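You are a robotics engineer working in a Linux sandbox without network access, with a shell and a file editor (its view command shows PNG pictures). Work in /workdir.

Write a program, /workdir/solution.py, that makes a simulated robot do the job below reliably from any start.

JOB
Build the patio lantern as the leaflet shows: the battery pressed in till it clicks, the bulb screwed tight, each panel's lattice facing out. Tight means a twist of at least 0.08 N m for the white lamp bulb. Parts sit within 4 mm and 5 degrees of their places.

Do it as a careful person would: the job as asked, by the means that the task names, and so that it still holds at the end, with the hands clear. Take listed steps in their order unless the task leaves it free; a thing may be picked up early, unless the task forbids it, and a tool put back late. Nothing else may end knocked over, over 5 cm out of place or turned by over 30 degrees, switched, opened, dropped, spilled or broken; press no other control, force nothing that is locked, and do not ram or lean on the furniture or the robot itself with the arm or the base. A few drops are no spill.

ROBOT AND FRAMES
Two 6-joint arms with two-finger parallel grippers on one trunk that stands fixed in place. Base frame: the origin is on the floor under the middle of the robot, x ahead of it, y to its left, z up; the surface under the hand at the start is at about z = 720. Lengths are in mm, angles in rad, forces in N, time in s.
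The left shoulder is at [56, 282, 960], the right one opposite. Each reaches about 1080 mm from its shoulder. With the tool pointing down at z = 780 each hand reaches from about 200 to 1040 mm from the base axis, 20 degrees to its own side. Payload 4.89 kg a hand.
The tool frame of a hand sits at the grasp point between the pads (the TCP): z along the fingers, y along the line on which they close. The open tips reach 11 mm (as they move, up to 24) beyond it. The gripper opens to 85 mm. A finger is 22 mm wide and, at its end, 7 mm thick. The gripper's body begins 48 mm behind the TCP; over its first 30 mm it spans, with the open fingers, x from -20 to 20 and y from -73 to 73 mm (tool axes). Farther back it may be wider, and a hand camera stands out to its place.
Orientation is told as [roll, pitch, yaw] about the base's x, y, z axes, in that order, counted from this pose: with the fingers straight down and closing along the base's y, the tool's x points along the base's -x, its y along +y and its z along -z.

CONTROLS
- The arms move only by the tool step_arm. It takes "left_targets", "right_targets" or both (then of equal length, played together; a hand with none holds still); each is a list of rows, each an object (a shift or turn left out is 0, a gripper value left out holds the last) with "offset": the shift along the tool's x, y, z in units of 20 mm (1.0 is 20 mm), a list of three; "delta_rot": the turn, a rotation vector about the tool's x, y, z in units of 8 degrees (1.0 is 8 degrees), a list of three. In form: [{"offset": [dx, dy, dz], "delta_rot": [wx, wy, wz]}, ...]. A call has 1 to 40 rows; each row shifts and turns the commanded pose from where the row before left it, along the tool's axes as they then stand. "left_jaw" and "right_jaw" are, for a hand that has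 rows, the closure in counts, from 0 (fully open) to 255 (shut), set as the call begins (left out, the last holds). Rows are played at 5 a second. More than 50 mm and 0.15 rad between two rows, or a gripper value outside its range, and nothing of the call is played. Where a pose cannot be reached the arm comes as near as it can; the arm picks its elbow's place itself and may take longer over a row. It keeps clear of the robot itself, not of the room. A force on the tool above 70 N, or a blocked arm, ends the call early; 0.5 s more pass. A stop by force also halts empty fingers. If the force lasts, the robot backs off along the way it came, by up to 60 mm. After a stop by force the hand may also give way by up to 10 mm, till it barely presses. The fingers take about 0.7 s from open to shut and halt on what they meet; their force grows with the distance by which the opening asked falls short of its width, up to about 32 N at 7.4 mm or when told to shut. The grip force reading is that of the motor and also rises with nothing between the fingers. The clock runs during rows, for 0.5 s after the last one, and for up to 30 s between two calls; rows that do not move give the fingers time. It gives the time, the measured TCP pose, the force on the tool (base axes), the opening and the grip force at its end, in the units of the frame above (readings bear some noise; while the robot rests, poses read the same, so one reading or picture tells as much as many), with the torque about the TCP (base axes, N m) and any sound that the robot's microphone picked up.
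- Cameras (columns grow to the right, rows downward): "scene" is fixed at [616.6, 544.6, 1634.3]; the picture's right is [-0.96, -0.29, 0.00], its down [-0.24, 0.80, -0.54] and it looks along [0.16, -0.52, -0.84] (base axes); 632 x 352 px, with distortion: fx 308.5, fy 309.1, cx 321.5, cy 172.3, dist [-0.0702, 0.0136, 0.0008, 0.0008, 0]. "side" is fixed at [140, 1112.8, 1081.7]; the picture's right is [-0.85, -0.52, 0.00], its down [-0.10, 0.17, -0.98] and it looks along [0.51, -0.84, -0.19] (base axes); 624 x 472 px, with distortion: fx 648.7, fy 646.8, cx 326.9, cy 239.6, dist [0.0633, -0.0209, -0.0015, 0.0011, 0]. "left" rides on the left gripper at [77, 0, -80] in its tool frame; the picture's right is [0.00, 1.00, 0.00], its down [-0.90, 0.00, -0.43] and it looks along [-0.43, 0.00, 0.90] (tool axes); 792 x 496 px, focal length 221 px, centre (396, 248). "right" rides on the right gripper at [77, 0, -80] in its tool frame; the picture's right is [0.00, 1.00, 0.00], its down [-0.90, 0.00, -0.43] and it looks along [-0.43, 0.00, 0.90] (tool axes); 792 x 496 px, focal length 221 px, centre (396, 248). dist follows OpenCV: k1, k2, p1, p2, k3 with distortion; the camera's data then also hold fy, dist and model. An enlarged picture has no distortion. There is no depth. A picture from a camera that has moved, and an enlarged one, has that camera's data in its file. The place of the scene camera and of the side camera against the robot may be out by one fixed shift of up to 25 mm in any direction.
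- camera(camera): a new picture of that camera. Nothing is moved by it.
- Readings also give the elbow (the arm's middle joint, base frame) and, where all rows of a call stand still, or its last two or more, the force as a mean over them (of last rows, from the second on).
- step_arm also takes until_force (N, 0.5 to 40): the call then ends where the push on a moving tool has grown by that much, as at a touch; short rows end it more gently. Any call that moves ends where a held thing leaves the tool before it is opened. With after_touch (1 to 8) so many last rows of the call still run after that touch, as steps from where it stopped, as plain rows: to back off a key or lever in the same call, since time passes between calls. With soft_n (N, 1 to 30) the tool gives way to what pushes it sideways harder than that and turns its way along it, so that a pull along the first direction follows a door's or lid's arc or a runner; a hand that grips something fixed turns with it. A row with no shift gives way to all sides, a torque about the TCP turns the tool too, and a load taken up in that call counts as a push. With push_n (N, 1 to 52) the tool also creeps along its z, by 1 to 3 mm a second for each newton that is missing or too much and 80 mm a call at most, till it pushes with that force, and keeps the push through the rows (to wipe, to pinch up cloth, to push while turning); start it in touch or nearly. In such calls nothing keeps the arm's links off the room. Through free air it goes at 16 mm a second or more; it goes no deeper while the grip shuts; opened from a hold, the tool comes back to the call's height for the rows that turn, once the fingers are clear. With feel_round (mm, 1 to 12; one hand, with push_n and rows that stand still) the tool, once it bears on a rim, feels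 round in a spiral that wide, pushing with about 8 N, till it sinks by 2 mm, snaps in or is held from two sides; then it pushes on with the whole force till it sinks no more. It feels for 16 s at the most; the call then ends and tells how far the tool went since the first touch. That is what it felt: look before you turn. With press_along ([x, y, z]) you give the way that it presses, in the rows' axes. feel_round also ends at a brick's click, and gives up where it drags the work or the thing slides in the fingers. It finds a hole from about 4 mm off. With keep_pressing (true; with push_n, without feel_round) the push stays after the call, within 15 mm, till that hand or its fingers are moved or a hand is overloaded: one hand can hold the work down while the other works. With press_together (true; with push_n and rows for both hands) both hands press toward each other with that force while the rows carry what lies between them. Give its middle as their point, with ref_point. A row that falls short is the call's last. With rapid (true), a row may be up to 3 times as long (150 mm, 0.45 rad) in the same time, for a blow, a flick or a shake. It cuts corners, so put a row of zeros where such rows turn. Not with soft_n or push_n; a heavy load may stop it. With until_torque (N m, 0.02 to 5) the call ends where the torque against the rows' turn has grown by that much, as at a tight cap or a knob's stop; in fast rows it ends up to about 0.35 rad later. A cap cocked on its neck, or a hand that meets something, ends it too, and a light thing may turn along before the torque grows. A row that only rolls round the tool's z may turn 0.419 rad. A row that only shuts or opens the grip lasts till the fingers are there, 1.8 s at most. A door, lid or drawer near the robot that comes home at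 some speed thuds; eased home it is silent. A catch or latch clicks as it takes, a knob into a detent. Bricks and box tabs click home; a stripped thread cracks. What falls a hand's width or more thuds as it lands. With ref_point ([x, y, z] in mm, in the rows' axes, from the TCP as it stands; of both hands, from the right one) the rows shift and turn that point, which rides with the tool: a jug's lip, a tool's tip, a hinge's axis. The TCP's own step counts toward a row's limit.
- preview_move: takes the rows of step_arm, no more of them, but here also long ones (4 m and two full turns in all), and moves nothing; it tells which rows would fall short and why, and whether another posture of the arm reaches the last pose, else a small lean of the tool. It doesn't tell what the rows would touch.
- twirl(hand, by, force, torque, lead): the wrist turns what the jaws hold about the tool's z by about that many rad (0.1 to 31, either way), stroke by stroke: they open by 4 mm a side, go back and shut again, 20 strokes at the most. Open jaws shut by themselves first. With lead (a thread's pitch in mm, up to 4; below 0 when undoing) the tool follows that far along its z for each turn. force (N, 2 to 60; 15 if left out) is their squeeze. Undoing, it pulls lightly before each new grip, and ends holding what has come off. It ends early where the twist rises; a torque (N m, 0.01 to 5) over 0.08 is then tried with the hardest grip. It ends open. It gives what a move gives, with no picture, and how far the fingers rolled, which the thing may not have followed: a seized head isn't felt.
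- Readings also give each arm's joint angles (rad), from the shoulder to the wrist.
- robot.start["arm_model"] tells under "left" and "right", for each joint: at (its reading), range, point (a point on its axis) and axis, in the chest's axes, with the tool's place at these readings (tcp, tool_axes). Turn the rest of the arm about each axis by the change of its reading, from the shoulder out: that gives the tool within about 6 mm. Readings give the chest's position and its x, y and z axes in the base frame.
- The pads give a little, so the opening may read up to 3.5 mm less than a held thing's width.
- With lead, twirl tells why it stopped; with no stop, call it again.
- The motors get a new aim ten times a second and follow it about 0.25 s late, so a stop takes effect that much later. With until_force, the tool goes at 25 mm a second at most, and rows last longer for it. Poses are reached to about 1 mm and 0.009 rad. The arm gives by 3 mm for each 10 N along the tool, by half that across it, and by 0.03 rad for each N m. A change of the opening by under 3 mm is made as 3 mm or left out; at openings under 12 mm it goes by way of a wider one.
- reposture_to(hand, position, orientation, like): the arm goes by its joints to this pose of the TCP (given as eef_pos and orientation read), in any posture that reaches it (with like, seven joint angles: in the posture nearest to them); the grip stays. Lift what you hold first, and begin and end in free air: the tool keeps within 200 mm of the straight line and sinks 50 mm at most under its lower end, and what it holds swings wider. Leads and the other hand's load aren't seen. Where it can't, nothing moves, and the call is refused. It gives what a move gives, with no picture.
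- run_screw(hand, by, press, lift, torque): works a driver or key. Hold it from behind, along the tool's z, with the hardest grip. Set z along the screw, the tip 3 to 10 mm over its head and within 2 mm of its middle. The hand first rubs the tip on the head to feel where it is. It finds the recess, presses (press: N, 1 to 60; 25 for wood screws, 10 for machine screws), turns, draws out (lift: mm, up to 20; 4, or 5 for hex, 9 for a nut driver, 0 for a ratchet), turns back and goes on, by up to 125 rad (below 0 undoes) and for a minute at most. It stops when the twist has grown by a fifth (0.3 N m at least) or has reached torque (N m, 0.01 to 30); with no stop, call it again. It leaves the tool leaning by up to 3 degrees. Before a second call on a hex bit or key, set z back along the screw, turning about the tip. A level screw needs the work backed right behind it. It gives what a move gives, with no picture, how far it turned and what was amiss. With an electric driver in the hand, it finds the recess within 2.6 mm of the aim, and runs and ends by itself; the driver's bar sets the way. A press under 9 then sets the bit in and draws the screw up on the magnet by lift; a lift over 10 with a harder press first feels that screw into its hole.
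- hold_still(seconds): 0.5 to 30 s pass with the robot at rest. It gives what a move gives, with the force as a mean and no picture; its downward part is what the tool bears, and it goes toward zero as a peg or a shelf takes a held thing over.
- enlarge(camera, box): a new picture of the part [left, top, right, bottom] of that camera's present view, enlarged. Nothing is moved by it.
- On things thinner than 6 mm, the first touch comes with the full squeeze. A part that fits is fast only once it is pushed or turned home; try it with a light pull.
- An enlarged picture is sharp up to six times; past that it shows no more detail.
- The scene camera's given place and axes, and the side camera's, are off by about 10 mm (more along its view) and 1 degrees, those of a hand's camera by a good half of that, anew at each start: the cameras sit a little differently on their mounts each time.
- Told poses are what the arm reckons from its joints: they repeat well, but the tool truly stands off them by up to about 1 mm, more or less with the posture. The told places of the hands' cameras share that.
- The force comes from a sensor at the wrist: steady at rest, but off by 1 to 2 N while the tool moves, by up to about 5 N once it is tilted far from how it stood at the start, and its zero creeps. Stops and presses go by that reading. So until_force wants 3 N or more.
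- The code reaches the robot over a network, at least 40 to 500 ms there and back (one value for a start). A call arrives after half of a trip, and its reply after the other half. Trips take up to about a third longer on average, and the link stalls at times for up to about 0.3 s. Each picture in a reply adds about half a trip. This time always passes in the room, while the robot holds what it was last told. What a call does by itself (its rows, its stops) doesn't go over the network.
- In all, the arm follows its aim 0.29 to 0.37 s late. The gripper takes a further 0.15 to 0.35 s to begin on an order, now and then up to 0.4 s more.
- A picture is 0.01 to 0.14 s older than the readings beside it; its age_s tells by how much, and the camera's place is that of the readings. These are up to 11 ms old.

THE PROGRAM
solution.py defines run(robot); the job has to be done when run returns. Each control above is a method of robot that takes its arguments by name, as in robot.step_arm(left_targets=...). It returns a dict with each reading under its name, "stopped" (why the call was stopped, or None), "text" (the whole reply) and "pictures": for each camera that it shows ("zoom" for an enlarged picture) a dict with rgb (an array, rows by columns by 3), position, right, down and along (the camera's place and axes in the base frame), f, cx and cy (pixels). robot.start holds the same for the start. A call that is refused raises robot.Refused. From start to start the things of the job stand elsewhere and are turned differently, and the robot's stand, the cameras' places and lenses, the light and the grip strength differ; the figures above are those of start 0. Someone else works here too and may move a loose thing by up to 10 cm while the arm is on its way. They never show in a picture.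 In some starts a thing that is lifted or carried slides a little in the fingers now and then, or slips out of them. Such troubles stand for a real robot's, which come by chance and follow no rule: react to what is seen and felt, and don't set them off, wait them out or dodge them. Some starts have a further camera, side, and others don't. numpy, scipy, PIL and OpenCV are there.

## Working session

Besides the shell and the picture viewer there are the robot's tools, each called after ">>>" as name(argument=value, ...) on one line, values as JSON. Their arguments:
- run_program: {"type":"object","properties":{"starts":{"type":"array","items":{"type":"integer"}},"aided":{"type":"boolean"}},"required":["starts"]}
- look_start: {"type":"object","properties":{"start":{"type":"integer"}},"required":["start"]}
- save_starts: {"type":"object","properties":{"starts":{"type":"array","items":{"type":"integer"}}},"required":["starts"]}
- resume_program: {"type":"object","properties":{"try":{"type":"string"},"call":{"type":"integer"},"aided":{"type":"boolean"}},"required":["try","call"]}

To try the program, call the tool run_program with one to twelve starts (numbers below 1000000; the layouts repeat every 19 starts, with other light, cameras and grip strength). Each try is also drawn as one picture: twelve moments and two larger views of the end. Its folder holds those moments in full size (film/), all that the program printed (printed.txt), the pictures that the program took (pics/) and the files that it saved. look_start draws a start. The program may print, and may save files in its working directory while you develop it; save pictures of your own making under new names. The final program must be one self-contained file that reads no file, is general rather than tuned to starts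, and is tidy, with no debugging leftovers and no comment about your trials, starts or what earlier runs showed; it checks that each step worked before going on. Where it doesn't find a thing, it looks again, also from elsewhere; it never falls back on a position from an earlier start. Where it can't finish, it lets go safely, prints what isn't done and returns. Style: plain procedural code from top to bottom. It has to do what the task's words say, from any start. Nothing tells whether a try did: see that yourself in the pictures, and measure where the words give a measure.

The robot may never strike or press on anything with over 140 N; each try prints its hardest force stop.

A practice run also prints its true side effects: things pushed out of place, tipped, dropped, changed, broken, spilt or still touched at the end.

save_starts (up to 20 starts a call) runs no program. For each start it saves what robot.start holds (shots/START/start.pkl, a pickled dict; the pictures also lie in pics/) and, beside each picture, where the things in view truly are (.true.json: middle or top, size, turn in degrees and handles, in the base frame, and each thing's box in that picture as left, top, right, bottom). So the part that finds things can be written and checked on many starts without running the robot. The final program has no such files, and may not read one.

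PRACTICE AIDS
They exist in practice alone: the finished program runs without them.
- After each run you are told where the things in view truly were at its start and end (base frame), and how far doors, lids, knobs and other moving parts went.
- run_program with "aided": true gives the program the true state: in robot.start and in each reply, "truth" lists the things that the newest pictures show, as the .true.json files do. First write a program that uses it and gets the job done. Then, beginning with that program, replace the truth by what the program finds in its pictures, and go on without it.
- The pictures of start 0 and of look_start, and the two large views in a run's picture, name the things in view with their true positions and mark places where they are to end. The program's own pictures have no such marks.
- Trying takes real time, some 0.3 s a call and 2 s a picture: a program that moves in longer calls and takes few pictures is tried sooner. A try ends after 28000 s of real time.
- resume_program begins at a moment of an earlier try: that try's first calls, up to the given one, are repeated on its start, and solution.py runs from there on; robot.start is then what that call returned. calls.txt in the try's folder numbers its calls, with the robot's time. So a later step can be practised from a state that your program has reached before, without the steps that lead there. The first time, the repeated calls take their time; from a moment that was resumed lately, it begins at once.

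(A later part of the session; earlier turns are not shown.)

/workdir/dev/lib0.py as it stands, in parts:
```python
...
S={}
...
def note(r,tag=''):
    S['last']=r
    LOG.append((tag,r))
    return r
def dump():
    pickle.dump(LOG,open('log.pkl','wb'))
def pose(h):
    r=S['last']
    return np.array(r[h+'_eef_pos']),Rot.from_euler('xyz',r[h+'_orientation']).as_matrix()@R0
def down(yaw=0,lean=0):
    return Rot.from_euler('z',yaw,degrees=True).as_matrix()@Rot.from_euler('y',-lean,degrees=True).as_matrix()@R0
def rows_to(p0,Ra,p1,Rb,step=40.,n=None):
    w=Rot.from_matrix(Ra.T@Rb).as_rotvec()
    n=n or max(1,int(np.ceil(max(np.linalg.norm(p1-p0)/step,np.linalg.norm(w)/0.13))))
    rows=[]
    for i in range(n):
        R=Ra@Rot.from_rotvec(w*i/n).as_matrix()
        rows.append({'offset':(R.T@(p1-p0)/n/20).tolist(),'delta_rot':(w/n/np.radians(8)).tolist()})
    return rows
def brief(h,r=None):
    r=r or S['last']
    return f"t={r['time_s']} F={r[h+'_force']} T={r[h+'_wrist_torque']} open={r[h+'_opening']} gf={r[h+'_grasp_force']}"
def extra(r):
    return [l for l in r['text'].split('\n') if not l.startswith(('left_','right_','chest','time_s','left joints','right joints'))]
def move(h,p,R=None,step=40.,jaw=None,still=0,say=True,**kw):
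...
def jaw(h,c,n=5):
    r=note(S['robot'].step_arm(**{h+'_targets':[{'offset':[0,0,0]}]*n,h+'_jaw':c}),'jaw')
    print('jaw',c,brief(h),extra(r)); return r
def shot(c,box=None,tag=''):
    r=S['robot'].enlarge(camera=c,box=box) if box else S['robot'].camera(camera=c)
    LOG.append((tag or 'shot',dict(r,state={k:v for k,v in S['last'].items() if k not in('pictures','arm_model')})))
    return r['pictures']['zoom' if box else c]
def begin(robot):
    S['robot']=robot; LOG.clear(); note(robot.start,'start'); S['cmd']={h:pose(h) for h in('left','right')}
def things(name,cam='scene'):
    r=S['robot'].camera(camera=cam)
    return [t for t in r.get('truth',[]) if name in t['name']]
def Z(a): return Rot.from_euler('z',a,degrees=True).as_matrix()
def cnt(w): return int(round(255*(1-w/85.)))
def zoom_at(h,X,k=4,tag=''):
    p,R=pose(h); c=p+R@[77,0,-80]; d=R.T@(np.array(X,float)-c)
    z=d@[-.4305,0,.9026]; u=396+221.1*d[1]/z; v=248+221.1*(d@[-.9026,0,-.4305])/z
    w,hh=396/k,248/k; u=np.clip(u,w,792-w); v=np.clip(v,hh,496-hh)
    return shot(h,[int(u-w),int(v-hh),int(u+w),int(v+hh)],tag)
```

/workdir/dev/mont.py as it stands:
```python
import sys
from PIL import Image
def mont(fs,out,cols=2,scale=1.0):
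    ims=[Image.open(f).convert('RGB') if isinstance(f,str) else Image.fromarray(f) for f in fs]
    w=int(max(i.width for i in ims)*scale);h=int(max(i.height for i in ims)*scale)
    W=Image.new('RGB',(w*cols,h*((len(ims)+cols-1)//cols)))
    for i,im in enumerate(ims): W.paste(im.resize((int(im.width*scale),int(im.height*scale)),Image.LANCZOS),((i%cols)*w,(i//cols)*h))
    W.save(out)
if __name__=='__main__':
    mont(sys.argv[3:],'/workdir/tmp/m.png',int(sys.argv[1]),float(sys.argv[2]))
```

>>> run_program(starts=[14], aided=true)

```text
start 14: the program ran to its end; ended at 137 s after 86 calls; force stops 0; side effects: none; picture: runs/005_start14/film.png
truly, at the start (base frame, mm): lantern base middle [696.0, 22.0, 743.0], turned -13.0 degrees; grooved post middle [800.0, -166.0, 808.0], turned -110.0 degrees; grooved post middle [778.0, -224.0, 808.0], turned -110.0 degrees; grooved post middle [757.0, -282.0, 808.0], turned -110.0 degrees; grooved post middle [735.0, -340.0, 808.0], turned -110.0 degrees; lattice panel middle [768.0, 385.0, 797.0], turned -20.0 degrees; lattice panel middle [748.0, 329.0, 797.0], turned -20.0 degrees; lattice panel middle [728.0, 272.0, 797.0], turned -20.0 degrees; lattice panel middle [708.0, 216.0, 797.0], turned -20.0 degrees; lantern roof middle [559.0, -254.0, 748.0], turned 125.0 degrees; green battery pack middle [540.0, 300.0, 731.0], turned 87.0 degrees; white lamp bulb middle [529.0, 416.0, 738.0], turned -81.0 degrees; post holder middle [767.0, -253.0, 737.0], turned -20.0 degrees; panel holder middle [739.0, 304.0, 734.0], turned -20.0 degrees
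truly, at the end (base frame, mm): lantern base middle [626.0, 23.0, 743.0], turned -13.0 degrees; grooved post middle [695.0, 67.0, 812.0], turned -103.0 degrees; grooved post middle [582.0, 92.0, 812.0], turned -103.0 degrees; grooved post middle [757.0, -282.0, 808.0], turned -110.0 degrees; grooved post middle [735.0, -340.0, 808.0], turned -110.0 degrees; lattice panel middle [768.0, 385.0, 797.0], turned -20.0 degrees; lattice panel middle [748.0, 329.0, 797.0], turned -20.0 degrees; lattice panel middle [728.0, 272.0, 797.0], turned -20.0 degrees; lattice panel middle [708.0, 216.0, 797.0], turned -20.0 degrees; lantern roof middle [559.0, -254.0, 748.0], turned 125.0 degrees; green battery pack middle [540.0, 300.0, 731.0], turned 87.0 degrees; white lamp bulb middle [529.0, 416.0, 738.0], turned -81.0 degrees; post holder middle [767.0, -253.0, 737.0], turned -20.0 degrees; panel holder middle [739.0, 304.0, 734.0], turned -20.0 degrees; leaflet middle [979.0, 13.0, 853.0], turned -89.0 degrees
3, -0.8] T=[-0.07, -0.02, -0.01] open=19.9 gf=26.2 []
move right [ 582.534   92.561 1060.   ] err [ 0.466  0.439 -9.6  ] [-0.46  0.28 -0.18] t=99.1 F=[-0.2, 0.0, -0.1] T=[0.0, -0.03, 0.0] open=19.9 gf=26.2 []
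move right [582.534  92.561 902.   ] err [-0.434 -0.461 -9.8  ] [-0.46  0.28 -0.18] t=101.2 F=[0.0, 0.0, 0.6] T=[-0.01, 0.02, 0.01] open=19.9 gf=25.8 []
move right [582.534  92.561 870.   ] err [ 0.166 -0.061  2.1  ] [-0.11  0.03 -0.18] t=103.6 F=[0.6, 0.2, 1.8] T=[-0.01, -0.08, 0.01] open=19.9 gf=26.1 ["stopped in row 7 (right hand): the force on the tool changed by as much as was asked; the commanded pose now lies on the row's line, as far along as the tool got"]
move right [582.7  92.5 872.1] err [-1.1 -0.1  0.2] [0.14 0.09 0.06] t=105.2 F=[1.5, 2.1, 0.3] T=[0.16, -0.14, 0.03] open=19.9 gf=25.3 []
move right [582.7  92.5 872.1] err [-0.6  0.4 -1.4] [-0.11  0.03  0.  ] t=107.3 F=[-0.9, 0.4, 18.4] T=[-0.06, 0.0, 0.01] open=19.9 gf=25.8 []
jaw 135 t=109.7 F=[0.0, 0.0, 0.8] T=[-0.01, 0.01, 0.01] open=40.0 gf=0.1 []
move right [ 582.534   92.561 1000.   ] err [-0.134 -0.961 -8.9  ] [ 0.11 -0.03 -0.  ] t=111.4 F=[0.2, -0.2, -0.2] T=[0.02, 0.05, -0.01] open=40.0 gf=0.0 []
move right [ 650. -200. 1000.] err [ 1.1 -0.7 -8.9] [0.17 0.   0.11] t=113.8 F=[-0.2, 0.5, 0.1] T=[-0.1, -0.02, -0.01] open=40.0 gf=0.1 []
[([695.0, 67.0, 812.0], -103.0, 0, [734.0, 890.0]), ([582.0, 92.0, 812.0], -103.0, 0, [734.0, 890.0]), ([757.0, -282.0, 808.0], -110.0, 0, [730.0, 886.0]), ([735.0, -340.0, 808.0], -110.0, 0, [730.0, 886.0])]
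move left [708. 216. 920.] err [0.7 0.2 0.4] [0.15 0.07 0.  ] t=116.4 F=[0.4, 0.5, 0.0] T=[-0.09, 0.05, 0.0] open=85.2 gf=0.1 []
move left [708. 196. 930.] err [0.8 0.5 0.5] [0.31 0.01 0.13] t=120.1 F=[1.4, 0.6, -0.2] T=[-0.09, 0.21, 0.01] open=85.2 gf=0.0 []
move left [529. 416. 950.] err [ 0.5 -0.1  0.6] [ 0.   -0.11  0.4 ] t=123.5 F=[0.1, 0.4, 0.0] T=[-0.04, 0.03, 0.0] open=85.2 gf=0.1 []
move left [513.357 514.769 830.   ] err [-0.557  0.231  0.9  ] [-0.36  0.06  0.1 ] t=126.5 F=[0.9, -0.3, 0.2] T=[0.04, 0.14, 0.01] open=85.2 gf=0.2 []
move left [529. 416. 950.] err [0.2 0.1 0.4] [ 0.17 -0.4   0.4 ] t=129.8 F=[1.3, 0.1, -0.3] T=[-0.02, 0.2, -0.01] open=85.2 gf=0.1 []
move left [544.643 317.231 830.   ] err [ 1.057  0.769 -0.3  ] [-0.07  0.1   0.18] t=133.5 F=[0.5, 1.1, 0.4] T=[-0.15, 0.07, 0.01] open=85.2 gf=0.2 []
move left [529. 416. 950.] err [0.1 0.5 0.7] [0.   0.   0.11] t=137.4 F=[1.0, -0.3, 0.0] T=[0.05, 0.13, 0.0] open=85.2 gf=0.0 []
```

```bash
cd /workdir; cut -c1-260 runs/005_start14/printed.txt | sed 's/ err .*\] t=/ t=/' | head -64; python3 dev/mont.py 3 0.66 runs/005_start14/pics/*zoom.png
```

```text
move left [ 560.  330. 1040.] t=1.8 F=[0.2, -0.3, 0.2] T=[0.03, 0.03, 0.01] open=85.2 gf=0.0 []
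move right [698.699  33.692 800.   ] t=5.0 F=[0.4, -0.1, 0.1] T=[0.0, 0.04, 0.0] open=56.4 gf=0.0 []
{'name': 'lantern base', 'centre': [696.0, 22.0, 743.0], 'size': [164.0, 164.0, 47.0], 'yaw': -13.0, 'tilt': 0, 'foot_top_z': [720.0, 767.0]}
move right [698.699  33.692 800.   ] t=6.3 F=[0.1, 0.2, 0.2] T=[-0.05, 0.01, 0.0] open=56.4 gf=0.0 []
move right [698.699  33.692 773.5  ] t=8.2 F=[0.2, 0.1, 0.5] T=[-0.03, 0.04, 0.01] open=56.4 gf=0.2 []
jaw 255 t=10.7 F=[0.6, 0.7, 0.7] T=[-0.29, 0.09, 0.08] open=40.0 gf=25.9 []
move right [698.699  33.692 783.5  ] t=12.8 F=[0.0, 0.4, -17.3] T=[0.1, -0.03, 0.0] open=40.0 gf=25.9 []
[{'name': 'lantern base', 'centre': [696.0, 22.0, 747.0], 'size': [164.0, 164.0, 47.0], 'yaw': -13.0, 'tilt': 2, 'foot_top_z': [720.0, 774.0]}]
move right [628.699  33.692 783.5  ] t=15.5 F=[0.5, 0.2, -16.7] T=[0.13, 0.05, 0.0] open=40.0 gf=25.9 []
move right [628.699  33.692 773.5  ] t=17.3 F=[0.2, 3.7, -9.9] T=[-0.18, 0.06, -0.01] open=40.0 gf=26.2 []
[{'name': 'lantern base', 'centre': [626.0, 23.0, 745.0], 'size': [164.0, 164.0, 47.0], 'yaw': -13.0, 'tilt': 1, 'foot_top_z': [720.0, 770.0]}]
jaw 87 t=19.6 F=[0.1, 0.4, 0.3] T=[-0.07, 0.03, 0.01] open=56.9 gf=0.0 []
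move right [628.699  33.692 950.   ] t=21.5 F=[0.0, -0.1, -0.4] T=[0.0, 0.01, -0.01] open=56.9 gf=0.0 []
move right [ 559. -254.  900.] t=24.2 F=[0.0, 0.3, -0.1] T=[-0.06, 0.02, -0.01] open=49.6 gf=0.1 []
move right [ 559. -254.  800.] t=25.9 F=[-0.1, 0.6, 0.5] T=[-0.11, -0.01, 0.0] open=49.6 gf=0.1 []
{'name': 'lantern roof', 'centre': [559.0, -254.0, 748.0], 'size': [166.0, 166.0, 56.0], 'yaw': 125.0, 'tilt': 0, 'foot_top_z': [720.0, 776.0]}
move right [ 559. -254.  800.] t=27.2 F=[-0.1, 0.1, 0.7] T=[-0.04, -0.01, 0.0] open=49.6 gf=0.1 []
move right [ 559. -254.  778.] t=28.9 F=[-0.2, 0.4, 0.4] T=[-0.06, 0.0, 0.01] open=49.6 gf=0.1 []
jaw 255 t=30.8 F=[0.7, 0.1, 1.0] T=[-0.07, 0.16, 0.05] open=24.0 gf=25.6 []
move right [ 559. -254.  900.] t=33.0 F=[0.3, 0.4, -2.3] T=[-0.08, 0.05, -0.01] open=24.0 gf=25.5 []
move right [ 560. -130. 1000.] t=34.8 F=[-0.1, 0.2, -2.1] T=[-0.05, -0.01, 0.0] open=24.0 gf=25.6 []
move right [ 560. -130. 1000.] t=37.6 F=[3.3, -2.2, 0.4] T=[-0.35, 0.22, 0.42] open=24.0 gf=26.0 []
move left [ 560.  130. 1000.] t=40.4 F=[1.8, -3.6, -0.9] T=[0.03, 0.11, -0.24] open=85.2 gf=0.2 []
move left [ 560.  330. 1040.] t=43.8 F=[0.9, 0.1, -0.2] T=[-0.01, 0.13, -0.01] open=85.2 gf=0.0 []
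move right [ 560. -130. 1000.] t=46.6 F=[0.2, 0.0, -2.1] T=[-0.01, 0.04, 0.0] open=24.0 gf=25.9 []
move right [ 559. -254.  900.] t=48.4 F=[0.2, 0.3, -1.8] T=[-0.07, 0.04, 0.0] open=24.0 gf=25.8 []
move right [ 559. -254.  790.] t=49.8 F=[-0.5, 0.7, -1.7] T=[-0.11, -0.05, 0.0] open=24.0 gf=26.0 []
move right [ 559. -254.  770.] t=51.5 F=[-0.6, 0.2, 1.3] T=[-0.01, -0.08, 0.02] open=24.0 gf=25.8 ["stopped in row 1 (right hand): the force on the tool changed by as much as was asked; the commanded pose now lies on th
jaw 105 t=53.3 F=[0.2, 0.1, 0.5] T=[-0.03, 0.04, 0.01] open=50.4 gf=0.0 []
move right [ 559. -254.  980.] t=55.4 F=[-0.3, 0.3, -0.6] T=[-0.05, -0.03, 0.0] open=50.4 gf=0.0 []
{'name': 'grooved post', 'centre': [800.0, -166.0, 808.0], 'size': [20.0, 20.0, 156.0], 'yaw': -110.0, 'tilt': 0, 'foot_top_z': [730.0, 886.0]}
move right [ 800. -166.  940.] t=58.1 F=[-0.4, -0.1, 0.0] T=[0.0, -0.04, -0.01] open=40.4 gf=0.0 []
move right [ 800. -166.  876.] t=61.7 F=[0.3, 0.2, 0.4] T=[-0.05, 0.06, 0.0] open=40.4 gf=0.0 []
jaw 255 t=63.6 F=[0.0, -0.1, 0.7] T=[-0.04, 0.02, 0.0] open=19.9 gf=26.1 []
move right [ 800. -166.  930.] t=65.4 F=[-0.1, -0.1, -0.8] T=[0.0, 0.0, 0.0] open=19.9 gf=25.7 []
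move right [ 800. -166. 1060.] t=67.6 F=[-0.2, 0.4, -0.8] T=[-0.08, -0.01, 0.0] open=19.9 gf=25.3 []
move right [ 695.561   66.466 1060.   ] t=69.8 F=[-0.1, 0.3, -0.2] T=[-0.06, 0.0, 0.0] open=19.9 gf=25.4 []
move right [695.561  66.466 902.   ] t=71.8 F=[0.1, 0.0, 0.2] T=[-0.02, 0.03, 0.02] open=19.9 gf=25.6 []
move right [695.561  66.466 870.   ] t=74.4 F=[0.8, 0.1, 0.8] T=[-0.04, -0.07, 0.01] open=19.9 gf=25.9 ["stopped in row 7 (right hand): the force on the tool changed by as much as was asked; the commanded pose now li
move right [696.   67.5 878.6] t=76.0 F=[0.9, 0.3, 0.2] T=[-0.08, -0.07, 0.02] open=19.9 gf=25.7 []
move right [696.   67.5 878.6] t=78.0 F=[-0.9, -0.6, 16.9] T=[-0.14, 0.04, 0.01] open=19.9 gf=25.6 []
jaw 135 t=80.7 F=[-0.2, 0.3, 0.4] T=[-0.06, -0.02, 0.01] open=40.0 gf=0.1 []
move right [ 695.561   66.466 1000.   ] t=82.4 F=[-0.4, 0.3, -0.2] T=[-0.06, -0.04, 0.0] open=40.0 gf=0.0 []
move right [ 650. -200. 1000.] t=84.6 F=[0.4, 0.2, 0.1] T=[-0.05, 0.08, 0.0] open=40.0 gf=0.1 []
[([695.0, 67.0, 812.0], -103.0, 0, [734.0, 890.0]), ([778.0, -224.0, 808.0], -110.0, 0, [730.0, 886.0]), ([757.0, -282.0, 808.0], -110.0, 0, [730.0, 886.0]), ([735.0, -340.0, 808.0], -110.0, 0, [730.0, 886.0])]
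{'name': 'grooved post', 'centre': [778.0, -224.0, 808.0], 'size': [20.0, 20.0, 156.0], 'yaw': -110.0, 'tilt': 0, 'foot_top_z': [730.0, 886.0]}
move right [ 778. -224.  940.] t=86.8 F=[-0.1, 0.2, 0.6] T=[-0.04, -0.02, 0.01] open=40.0 gf=0.0 []
move right [ 778. -224.  876.] t=90.4 F=[0.0, 0.2, 0.7] T=[-0.03, 0.01, 0.01] open=40.0 gf=0.0 []
jaw 255 t=92.3 F=[0.1, -0.1, 1.0] T=[0.07, 0.02, 0.01] open=19.9 gf=26.2 []
move right [ 778. -224.  930.] t=94.1 F=[-0.1, 0.2, -0.4] T=[-0.05, 0.0, 0.0] open=19.9 gf=25.8 []
move right [ 778. -224. 1060.] t=96.3 F=[-0.3, 0.3, -0.8] T=[-0.07, -0.02, -0.01] open=19.9 gf=26.2 []
move right [ 582.534   92.561 1060.   ] t=99.1 F=[-0.2, 0.0, -0.1] T=[0.0, -0.03, 0.0] open=19.9 gf=26.2 []
move right [582.534  92.561 902.   ] t=101.2 F=[0.0, 0.0, 0.6] T=[-0.01, 0.02, 0.01] open=19.9 gf=25.8 []
move right [582.534  92.561 870.   ] t=103.6 F=[0.6, 0.2, 1.8] T=[-0.01, -0.08, 0.01] open=19.9 gf=26.1 ["stopped in row 7 (right hand): the force on the tool changed by as much as was asked; the commanded pose no
move right [582.7  92.5 872.1] t=105.2 F=[1.5, 2.1, 0.3] T=[0.16, -0.14, 0.03] open=19.9 gf=25.3 []
move right [582.7  92.5 872.1] t=107.3 F=[-0.9, 0.4, 18.4] T=[-0.06, 0.0, 0.01] open=19.9 gf=25.8 []
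jaw 135 t=109.7 F=[0.0, 0.0, 0.8] T=[-0.01, 0.01, 0.01] open=40.0 gf=0.1 []
move right [ 582.534   92.561 1000.   ] t=111.4 F=[0.2, -0.2, -0.2] T=[0.02, 0.05, -0.01] open=40.0 gf=0.0 []
move right [ 650. -200. 1000.] t=113.8 F=[-0.2, 0.5, 0.1] T=[-0.1, -0.02, -0.01] open=40.0 gf=0.1 []
[([695.0, 67.0, 812.0], -103.0, 0, [734.0, 890.0]), ([582.0, 92.0, 812.0], -103.0, 0, [734.0, 890.0]), ([757.0, -282.0, 808.0], -110.0, 0, [730.0, 886.0]), ([735.0, -340.0, 808.0], -110.0, 0, [730.0, 886.0])]
move left [708. 216. 920.] t=116.4 F=[0.4, 0.5, 0.0] T=[-0.09, 0.05, 0.0] open=85.2 gf=0.1 []
move left [708. 196. 930.] t=120.1 F=[1.4, 0.6, -0.2] T=[-0.09, 0.21, 0.01] open=85.2 gf=0.0 []
move left [529. 416. 950.] t=123.5 F=[0.1, 0.4, 0.0] T=[-0.04, 0.03, 0.0] open=85.2 gf=0.1 []
move left [513.357 514.769 830.   ] t=126.5 F=[0.9, -0.3, 0.2] T=[0.04, 0.14, 0.01] open=85.2 gf=0.2 []
```

View /workdir/tmp/m.png

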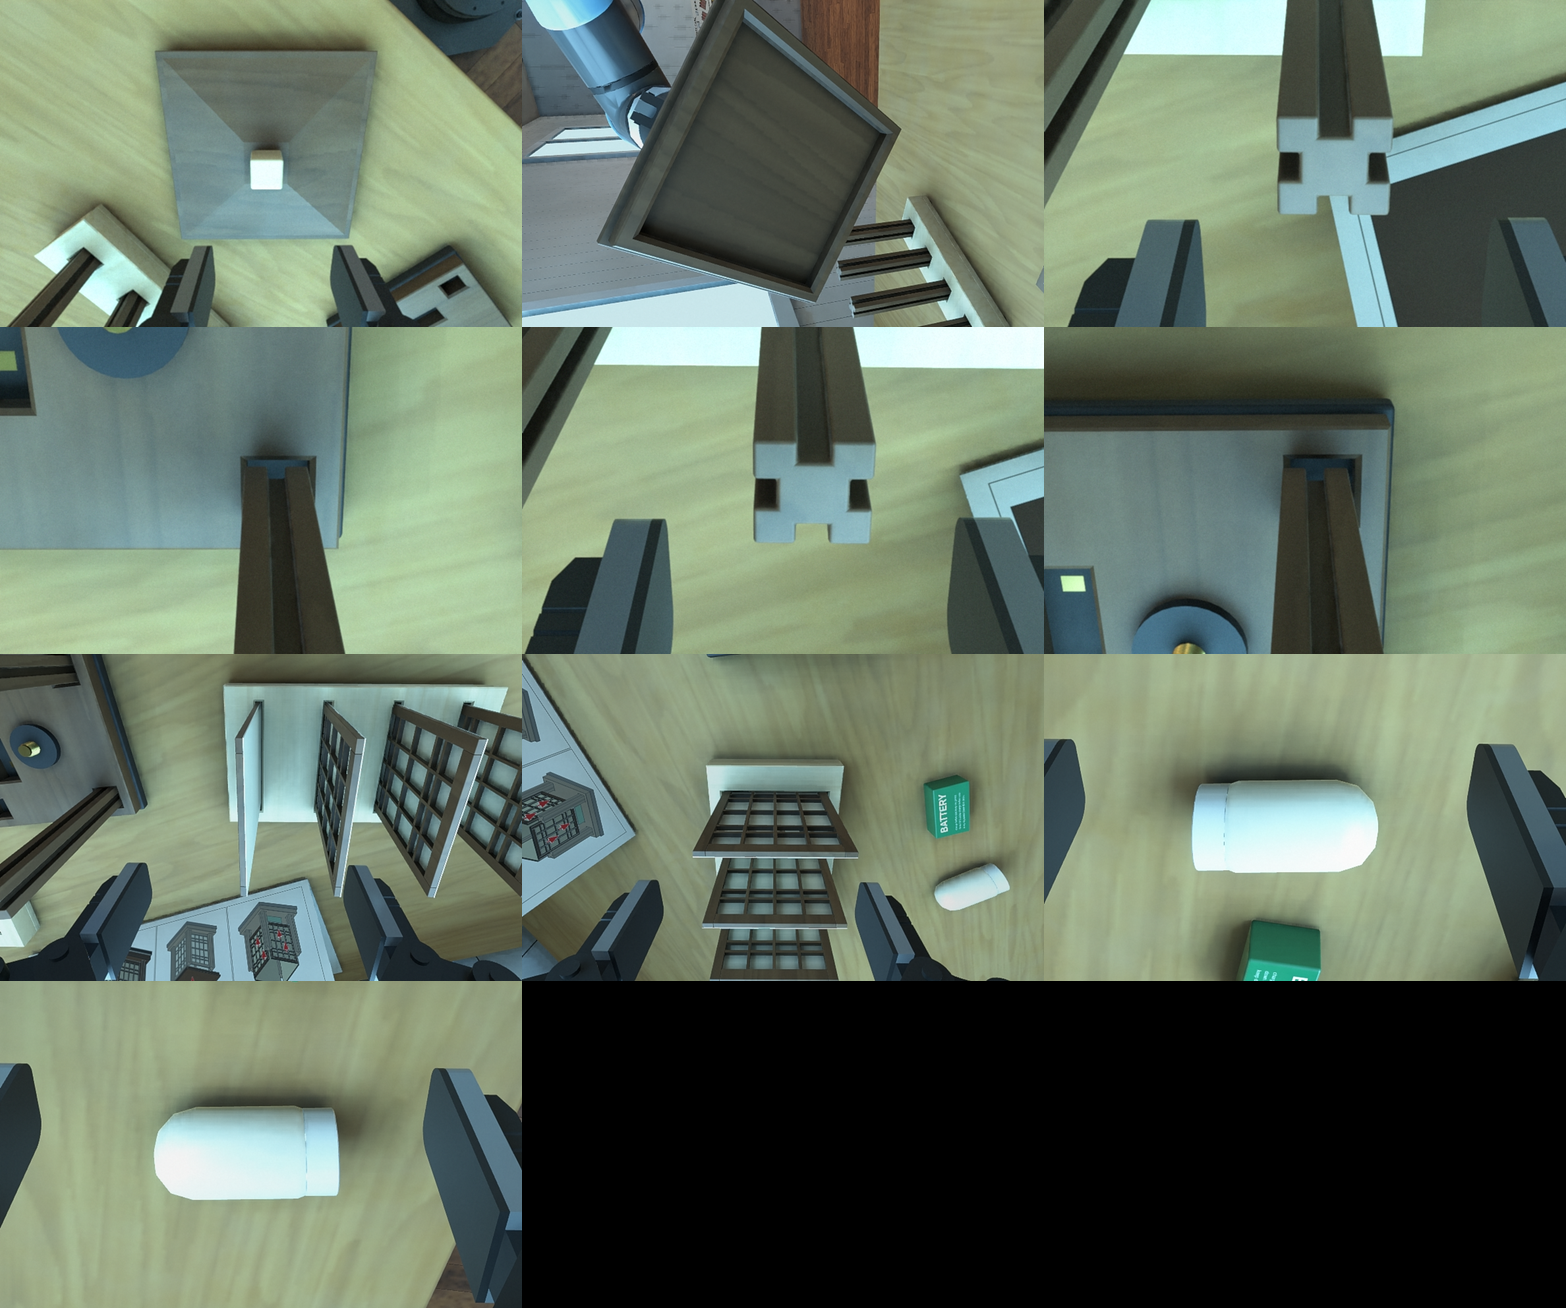

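```bash
cd /workdir; cat > dev/kin.py <<'E'
SIDE = {'left': 1.0, 'right': -1.0}
JOINT_LOW = np.array([-2.9, -1.55, 0.22, -1.05, 0.3, -3.02])
JOINT_HIGH = np.array([2.9, 1.9, 2.7, 4.6, 2.84, 3.02])
def rot(x=0.0, y=0.0, z=0.0):
    return Rot.from_rotvec([x, y, z]).as_matrix()
def joints_for(hand, p, R):
    mirror = np.array([1.0, SIDE[hand], 1.0])
    x, z = R[:, 0] * mirror, R[:, 2] * mirror
    w = p * mirror - 242 * z - (60, 420, 960)
    if np.hypot(w[0], w[1]) < 200:
        return None
    out = np.sqrt(w[0] ** 2 + w[1] ** 2 - 134 ** 2)
    heading = np.arctan2(w[1], w[0]) + np.arctan2(134, out)
    x, z = rot(z=-heading) @ x, rot(z=-heading) @ z
    bend = np.arccos(np.clip(-z[1], -1, 1))
    pitch = np.arctan2(-z[0], -z[2])
    a, b = out - 100 * np.cos(pitch), w[2] + 100 * np.sin(pitch)
    cosine = (a * a + b * b - 425 ** 2 - 392 ** 2) / (2 * 425 * 392)
    if abs(cosine) > 1:
        return None
    elbow = np.arccos(cosine)
    shoulder = np.arctan2(a, b) - np.arctan2(392 * np.sin(elbow), 425 + 392 * cosine)
    x = rot(x=-bend) @ rot(y=-pitch) @ x
    q = np.array([-heading, shoulder, elbow, shoulder + elbow - pitch, bend, np.arctan2(x[2], -x[0])])
    return q if np.all((q > JOINT_LOW) & (q < JOINT_HIGH)) else None
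def tool_for(hand,q):
    mirror = np.array([1.0, SIDE[hand], 1.0])
    A=rot(z=-q[0]); pitch=q[1]+q[2]-q[3]
    B=A@rot(y=pitch)@rot(x=q[4])@rot(y=q[5])
    w=np.array([60,420,960])+A@[425*np.sin(q[1])+392*np.sin(q[1]+q[2])+100*np.cos(pitch),-134,425*np.cos(q[1])+392*np.cos(q[1]+q[2])-100*np.sin(pitch)]
    x,z=-B[:,0]*mirror,-B[:,1]*mirror
    return w*mirror+242*z,np.c_[x,np.cross(z,x),z]
def rows_along(poses):
    rows=[]
    for (p0,Ra),(p1,Rb) in zip(poses,poses[1:]): rows+=rows_to(p0,Ra,p1,Rb,45)
    return rows
def swing(h,p,R,jaw=None):
    p0,Ra=pose(h); q0=np.delete(S['last'][h+'_joint angles'],2); q1=joints_for(h,np.array(p,float),R)
    assert q1 is not None,(h,p,R)
    n=int(np.ceil(max(np.abs(q1-q0).max()/.1,np.linalg.norm(p-p0)/35)))+1
    rows=rows_along([(p0,Ra)]+[tool_for(h,q0+(q1-q0)*t) for t in np.linspace(0,1,n+1)[1:]])
    while rows:
        a={h+'_targets':rows[:40]}; rows=rows[40:]
        if jaw is not None: a[h+'_jaw']=jaw
        r=note(S['robot'].step_arm(**a),'swing')
    S['cmd'][h]=(np.array(p,float),R)
    print('swing',h,p,'err',pose(h)[0]-p,q1,brief(h),extra(r))
def sync(h): S['cmd'][h]=pose(h)
def rel(h,d,**kw): return move(h,S['cmd'][h][0]+np.array(d,float),**kw)
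E
cat > dev/e4.py <<'E'
def st(name,h):
    t=things(name,h) or things(name); print('TRUTH',[(x['centre'],x['yaw'],x['tilt'],x['foot_top_z']) for x in t]); return t[0]
def stand(h,name,dyaw,w,tip,u,zt,spot,yaw2,half):
    t=st(name,h); c=np.array(t['centre']); d=Z(t['yaw']+dyaw)@[1,0,0]; R=down(t['yaw']+dyaw+180,30)
    tipc=np.array([c[0],c[1],zt])+d*u; p=tipc-R[:,2]*tip
    swing(h,p+[0,0,230],R,jaw=cnt(w+22)); move(h,p+[0,0,45]); zoom_at(h,c,3)
    t=st(name,h); p+=np.array(t['centre'])-c; c=np.array(t['centre']); move(h,p+[0,0,45])
    move(h,p,until_force=6); jaw(h,255,2); move(h,p+[0,0,230]); shot(h); st(name,h)
    inhand=R.T@(c-p); R2=down(yaw2,-60); p2=np.array([*spot,720+half])-R2@inhand
    swing(h,p2+[0,0,230],R2); shot('side'); move(h,p2+[0,0,12]); shot('side'); st(name,h)
    move(h,p2+[0,0,-4],until_force=4,step=2); st(name,h); jaw(h,cnt(w+20),2); move(h,pose(h)[0]-R2[:,2]*60); move(h,pose(h)[0]+[0,0,200]); sync(h); st(name,h)
def run(robot):
    begin(robot); h='left'
    for k in SIDE: print(joints_for(k,*pose(k)),S['last'][k+'_joint angles'],tool_for(k,joints_for(k,*pose(k)))[0],pose(k)[0])
    move('right',[500,-450,1050],down(0))
    stand(h,'battery',-90,60,19,-2,727.5,(600,130),120,18)
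    t=st('battery',h); c=np.array(t['centre']); y=(t['yaw']+90)%180-90
    swing(h,c+[0,0,220],down(y),jaw=cnt(40)); move(h,c+[0,0,90]); zoom_at(h,c,3)
    move(h,c+[0,0,26],until_force=6); jaw(h,255,2); move(h,c+[0,0,220])
    b=st('base',h); s=np.array([*b['centre'][:2],0])+Z(b['yaw'])@[0,-32,0]; yb=(b['yaw']+90)%180-90
    swing(h,s+[0,0,900],down(yb)); move(h,s+[0,0,810]); b=st('base',h); s=np.array([*b['centre'][:2],0])+Z(b['yaw'])@[0,-32,0];move(h,s+[0,0,810])
    move(h,s+[0,0,770],until_force=6,step=4); st('battery',h)
    for f in (10,20,30,40):
        r=rel(h,[0,0,0],still=4,push_n=f); print(r['text'][-300:]); st('battery',h)
    jaw(h,cnt(32),2); rel(h,[0,0,200]); sync(h); st('battery',h)
    stand(h,'bulb',90,36,23,2,728,(600,130),120,37)
    t=st('bulb',h); c=np.array(t['centre'])
    swing(h,c+[0,0,220],down(0),jaw=cnt(56)); move(h,c+[0,0,90]); zoom_at(h,c,3)
    move(h,c+[0,0,22],until_force=6); jaw(h,255,2); move(h,c+[0,0,220])
    b=st('base',h); s=np.array([*b['centre'][:2],0])+Z(b['yaw'])@[0,12,0]
    swing(h,s+[0,0,900],down(100)); move(h,s+[0,0,840]); zoom_at(h,s+[0,0,770],3)
    move(h,s+[0,0,810],until_force=4,step=2); st('bulb',h)
    r=rel(h,[0,0,0],still=4,push_n=6); st('bulb',h)
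    for k in range(3):
        r=note(robot.step_arm(left_targets=[{'delta_rot':[0,0,1.5]}]*6,push_n=6,until_torque=.15)); print(pose(h)[0],brief(h),extra(r)); st('bulb',h)
    for k in range(2):
        r=note(robot.twirl(hand=h,by=20,lead=2,torque=.15)); print(pose(h)[0],brief(h),extra(r)); st('bulb',h)
    sync(h); rel(h,[0,0,150],jaw=cnt(60)); st('bulb',h)
    dump()
E
cat dev/lib0.py dev/kin.py dev/e4.py > solution.py
```

```text
(no output)
```

>>> run_program(starts=[7], aided=true)

```text
start 7: the program ran to its end; ended at 213 s after 97 calls; force stops 0; side effects: none; picture: runs/006_start7/film.png
truly, at the start (base frame, mm): lantern base middle [799.0, 32.0, 743.0], turned 75.0 degrees; grooved post middle [793.0, -128.0, 808.0], turned -89.0 degrees; grooved post middle [795.0, -190.0, 808.0], turned -89.0 degrees; grooved post middle [796.0, -252.0, 808.0], turned -89.0 degrees; grooved post middle [798.0, -314.0, 808.0], turned -89.0 degrees; lattice panel middle [727.0, 389.0, 797.0], turned 15.0 degrees; lattice panel middle [743.0, 331.0, 797.0], turned 15.0 degrees; lattice panel middle [758.0, 273.0, 797.0], turned 15.0 degrees; lattice panel middle [774.0, 215.0, 797.0], turned 15.0 degrees; lantern roof middle [636.0, -300.0, 748.0], turned -103.0 degrees; green battery pack middle [579.0, 300.0, 731.0], turned -33.0 degrees; white lamp bulb middle [582.0, 420.0, 738.0], turned 61.0 degrees; post holder middle [796.0, -221.0, 737.0], turned 1.0 degrees; panel holder middle [749.0, 306.0, 734.0], turned 15.0 degrees
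truly, at the end (base frame, mm): lantern base middle [799.0, 31.0, 743.0], turned 75.0 degrees; grooved post middle [793.0, -128.0, 808.0], turned -89.0 degrees; grooved post middle [795.0, -190.0, 808.0], turned -89.0 degrees; grooved post middle [796.0, -252.0, 808.0], turned -89.0 degrees; grooved post middle [798.0, -314.0, 808.0], turned -89.0 degrees; lattice panel middle [727.0, 389.0, 797.0], turned 15.0 degrees; lattice panel middle [743.0, 331.0, 797.0], turned 15.0 degrees; lattice panel middle [758.0, 273.0, 797.0], turned 15.0 degrees; lattice panel middle [774.0, 215.0, 797.0], turned 15.0 degrees; lantern roof middle [636.0, -300.0, 748.0], turned -103.0 degrees; green battery pack middle [830.0, 23.0, 752.0], turned 75.0 degrees; white lamp bulb middle [787.0, 34.0, 793.0], turned -139.0 degrees; leaflet middle [1021.0, 38.0, 853.0], turned -91.0 degrees; post holder middle [796.0, -221.0, 737.0], turned 1.0 degrees; panel holder middle [749.0, 306.0, 734.0], turned 15.0 degrees
 [-0.11  0.11  0.29] t=100.2 F=[0.3, -0.2, 0.0] T=[0.03, 0.05, 0.02] open=55.9 gf=0.0 []
move left [601. 129. 779.] err [ 0.  -1.2 -0.3] [-0.11  0.11  0.29] t=103.7 F=[0.5, -0.1, 0.5] T=[0.01, 0.08, 0.01] open=55.9 gf=0.1 []
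jaw 255 t=105.5 F=[0.5, 0.4, 1.0] T=[-0.06, 0.06, 0.0] open=35.1 gf=37.0 []
move left [601. 129. 977.] err [ 0.5 -0.4 -0.5] [-0.11  0.11  0.29] t=107.2 F=[0.2, 0.1, -0.5] T=[-0.01, 0.03, 0.0] open=35.1 gf=36.8 []
TRUTH [([799.0, 32.0, 743.0], 75.0, 0, [720.0, 767.0])]
swing left [787.409  35.106 900.   ] err [-0.709 -1.306  0.1  ] [0.323 0.888 0.905 1.793 1.571 2.068] t=111.9 F=[0.3, 0.5, 0.4] T=[-0.06, 0.05, 0.01] open=35.1 gf=37.0 []
move left [787.409  35.106 840.   ] err [-0.409 -1.206  0.2  ] [-0.09 -0.13 -0.53] t=113.0 F=[0.3, 0.7, 0.2] T=[-0.09, 0.08, 0.01] open=35.1 gf=36.5 []
move left [787.409  35.106 810.   ] err [-0.109 -0.906 10.4  ] [ 0.16 -0.26 -0.42] t=116.0 F=[0.4, 0.4, 1.1] T=[0.0, -0.03, 0.03] open=35.1 gf=36.7 ["stopped in row 12 (left hand): the force on the tool changed by as much as was asked; the commanded pose now lies on the row's line, as far along as the tool got"]
TRUTH [([787.0, 34.0, 798.0], -141.0, 0, [761.0, 836.0])]
move left [787.3  34.2 820.4] err [0. 0. 0.] [-0.    0.   -0.06] t=117.8 F=[-0.9, 0.9, 6.1] T=[0.01, 0.09, 0.03] open=35.1 gf=36.8 []
TRUTH [([787.0, 34.0, 798.0], -141.0, 0, [761.0, 836.0])]
[787.5  34.2 820.1] t=119.9 F=[1.9, 1.9, 5.8] T=[-0.26, 0.08, 0.04] open=35.1 gf=37.0 []
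TRUTH [([787.0, 34.0, 798.0], 147.0, 0, [761.0, 835.0])]
[787.3  34.2 819.6] t=122.0 F=[1.8, 1.1, 5.1] T=[0.05, 0.13, 0.04] open=35.1 gf=36.1 []
TRUTH [([787.0, 34.0, 798.0], 75.0, 0, [761.0, 835.0])]
[787.3  34.1 819.3] t=124.0 F=[-1.9, 1.9, 5.4] T=[-0.05, 0.12, 0.03] open=35.1 gf=37.4 []
TRUTH [([787.0, 34.0, 797.0], 3.0, 0, [760.0, 835.0])]
[787.2  33.9 816. ] t=197.8 F=[-0.2, 0.4, -0.4] T=[-0.05, -0.01, 0.0] open=52.1 gf=0.0 ['fingers rolled: 14.905', 'strokes: 7', 'stopped: the twist at the wrist rose to the torque asked for']
TRUTH [([787.0, 34.0, 793.0], -140.0, 0, [756.0, 831.0])]
[787.3  34.1 816.3] t=211.4 F=[0.0, 0.1, 0.0] T=[0.0, 0.01, 0.01] open=52.1 gf=0.1 ['fingers rolled: 0.017', 'strokes: 2', 'stopped: the twist at the wrist rose to the torque asked for']
TRUTH [([787.0, 34.0, 793.0], -139.0, 0, [756.0, 831.0])]
move left [787.3  34.1 966.3] err [-0.4  0.1 -0.1] [0. 0. 0.] t=213.1 F=[0.1, 0.4, -0.4] T=[-0.05, 0.02, 0.01] open=59.9 gf=0.1 []
TRUTH [([787.0, 34.0, 793.0], -139.0, 0, [756.0, 831.0])]
```

```bash
cd /workdir; cut -c1-300 runs/006_start7/printed.txt | sed 's/ err .*\] t=/ t=/; s/ T=.* open/ open/' | grep -v "^right_\|^left_\|^chest\|^swing" | head -60; python3 dev/mont.py 3 0.66 runs/006_start7/pics/*zoom.png $(ls runs/006_start7/pics/*side.png | tail -4)
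```

```text
[0.071 0.071 1.791 1.864 1.571 0.071] [0.07, 0.072, 0.0, 1.791, 1.862, 1.571, 0.07] [ 555.3  250.7 1029.7] [ 555.3  250.7 1029.7]
[-0.042  0.254  1.611  1.865  1.571 -0.042] [-0.042, 0.253, 0.0, 1.611, 1.866, 1.571, -0.042] [ 647.2 -310.6 1015.7] [ 647.2 -310.6 1015.7]
move right [ 500. -450. 1050.] t=1.9 F=[-0.2, 0.1, -0.8] open=85.3 gf=0.0 []
TRUTH [([579.0, 300.0, 731.0], -33.0, 90, [720.0, 742.0])]
move left [574.915 293.71  788.954] t=6.8 F=[-0.9, 0.9, -2.8] open=82.4 gf=0.1 []
TRUTH [([579.0, 300.0, 731.0], -33.0, 90, [720.0, 742.0])]
move left [574.915 293.71  788.954] t=8.0 F=[-1.0, 1.2, -2.7] open=82.4 gf=0.2 []
move left [574.915 293.71  743.954] t=10.5 F=[-0.8, 1.5, -3.1] open=82.4 gf=0.1 []
jaw 255 t=12.8 F=[-1.0, 1.2, -2.7] open=59.9 gf=36.3 []
move left [574.915 293.71  973.954] t=14.8 F=[-0.8, 0.9, -4.1] open=59.9 gf=37.2 []
TRUTH [([579.0, 301.0, 961.0], -33.0, 90, [950.0, 972.0])]
move left [593.523 141.219 757.5  ] t=22.0 F=[-0.2, 0.0, -1.4] open=59.9 gf=36.0 []
TRUTH [([600.0, 131.0, 748.0], 30.0, 0, [730.0, 767.0])]
move left [593.523 141.219 741.5  ] t=24.5 F=[-0.3, -0.6, -0.3] open=59.9 gf=36.6 ["stopped in row 8 (left hand): the force on the tool changed by as much as was asked; the commanded pose now lies on the row's line, as far along as t
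TRUTH [([600.0, 130.0, 738.0], 30.0, 0, [720.0, 756.0])]
jaw 15 t=26.3 F=[-0.5, 0.0, -1.3] open=79.9 gf=0.0 []
move left [567.619 186.8   776.4  ] t=27.4 F=[-0.4, 0.0, -1.6] open=79.9 gf=0.0 []
move left [567.1 186.  976.9] t=29.4 F=[-0.2, 0.3, -1.4] open=79.9 gf=0.1 []
TRUTH [([600.0, 131.0, 738.0], 30.0, 0, [720.0, 756.0])]
TRUTH [([600.0, 131.0, 738.0], 30.0, 0, [720.0, 756.0])]
move left [600. 131. 828.] t=35.8 F=[0.4, 0.2, 0.0] open=40.0 gf=0.0 []
move left [600. 131. 764.] t=39.2 F=[0.2, 0.1, 0.5] open=40.0 gf=0.0 []
jaw 255 t=40.7 F=[0.8, -0.1, 0.7] open=21.9 gf=36.9 []
move left [600. 131. 958.] t=42.4 F=[0.4, 0.3, -1.1] open=21.9 gf=36.7 []
TRUTH [([799.0, 32.0, 743.0], 75.0, 0, [720.0, 767.0])]
move left [829.91   23.718 810.   ] t=46.9 F=[0.4, 0.0, -0.8] open=21.9 gf=36.5 []
TRUTH [([799.0, 32.0, 743.0], 75.0, 0, [720.0, 767.0])]
move left [829.91   23.718 810.   ] t=47.9 F=[0.4, -0.1, -0.3] open=21.9 gf=36.4 []
move left [829.91   23.718 770.   ] t=50.1 F=[-0.3, 1.6, 0.7] open=21.9 gf=37.0 ["stopped in row 8 (left hand): the force on the tool changed by as much as was asked; the commanded pose now lies on the row's line, as far along as t
TRUTH [([830.0, 23.0, 765.0], 75.0, 0, [747.0, 783.0])]
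move left [830.   22.9 790.6] t=51.9 F=[-4.3, 4.5, 9.5] open=21.9 gf=36.9 []
_grasp_force: 0.1
left joints allow a turn about the tool's z of: [4.538, -1.396]
TRUTH [([830.0, 23.0, 765.0], 75.0, 0, [747.0, 783.0])]
move left [830.   22.9 790.6] t=53.7 F=[-3.3, 4.6, 6.2] open=21.9 gf=36.3 []
_grasp_force: 0.0
left joints allow a turn about the tool's z of: [4.538, -1.396]
TRUTH [([830.0, 23.0, 757.0], 75.0, 0, [739.0, 775.0])]
move left [830.   23.5 782.9] t=55.5 F=[-8.7, 6.6, 27.5] open=21.9 gf=36.3 ['heard: snap']
: 0.0
left joints allow a turn about the tool's z of: [4.538, -1.396]
heard: snap
TRUTH [([830.0, 23.0, 752.0], 75.0, 0, [734.0, 770.0])]
move left [830.2  23.4 777.5] t=57.3 F=[-12.7, 8.5, 40.0] open=21.9 gf=36.7 []
_grasp_force: 0.0
left joints allow a turn about the tool's z of: [4.538, -1.396]
TRUTH [([830.0, 23.0, 752.0], 75.0, 0, [734.0, 770.0])]
jaw 159 t=59.8 F=[0.4, 0.2, 0.1] open=32.1 gf=0.1 []
move left [830.3  23.4 977.4] t=61.5 F=[0.2, 0.3, -0.4] open=32.1 gf=0.0 []
TRUTH [([830.0, 23.0, 752.0], 75.0, 0, [734.0, 770.0])]
TRUTH [([582.0, 420.0, 738.0], 61.0, 90, [720.0, 756.0])]
move left [570.193 426.545 792.919] t=69.6 F=[-0.4, 1.1, -1.3] open=58.1 gf=0.0 []
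TRUTH [([582.0, 420.0, 738.0], 61.0, 90, [720.0, 756.0])]
move left [570.193 426.545 792.919] t=70.7 F=[-0.1, 0.7, -1.7] open=58.1 gf=0.1 []
move left [570.193 426.545 747.919] t=73.2 F=[-0.1, 0.8, -1.2] open=58.1 gf=0.1 []
jaw 255 t=74.9 F=[0.0, 0.7, -1.3] open=35.9 gf=36.3 []
move left [570.193 426.545 977.919] t=76.8 F=[-0.4, 1.0, -2.3] open=35.9 gf=35.8 []
TRUTH [([582.0, 419.0, 968.0], 54.0, 90, [950.0, 986.0])]
move left [595.041 138.59  782.5  ] t=86.6 F=[-0.1, 0.3, -1.7] open=35.9 gf=36.8 []
TRUTH [([600.0, 129.0, 767.0], 120.0, 0, [730.0, 804.0])]
```

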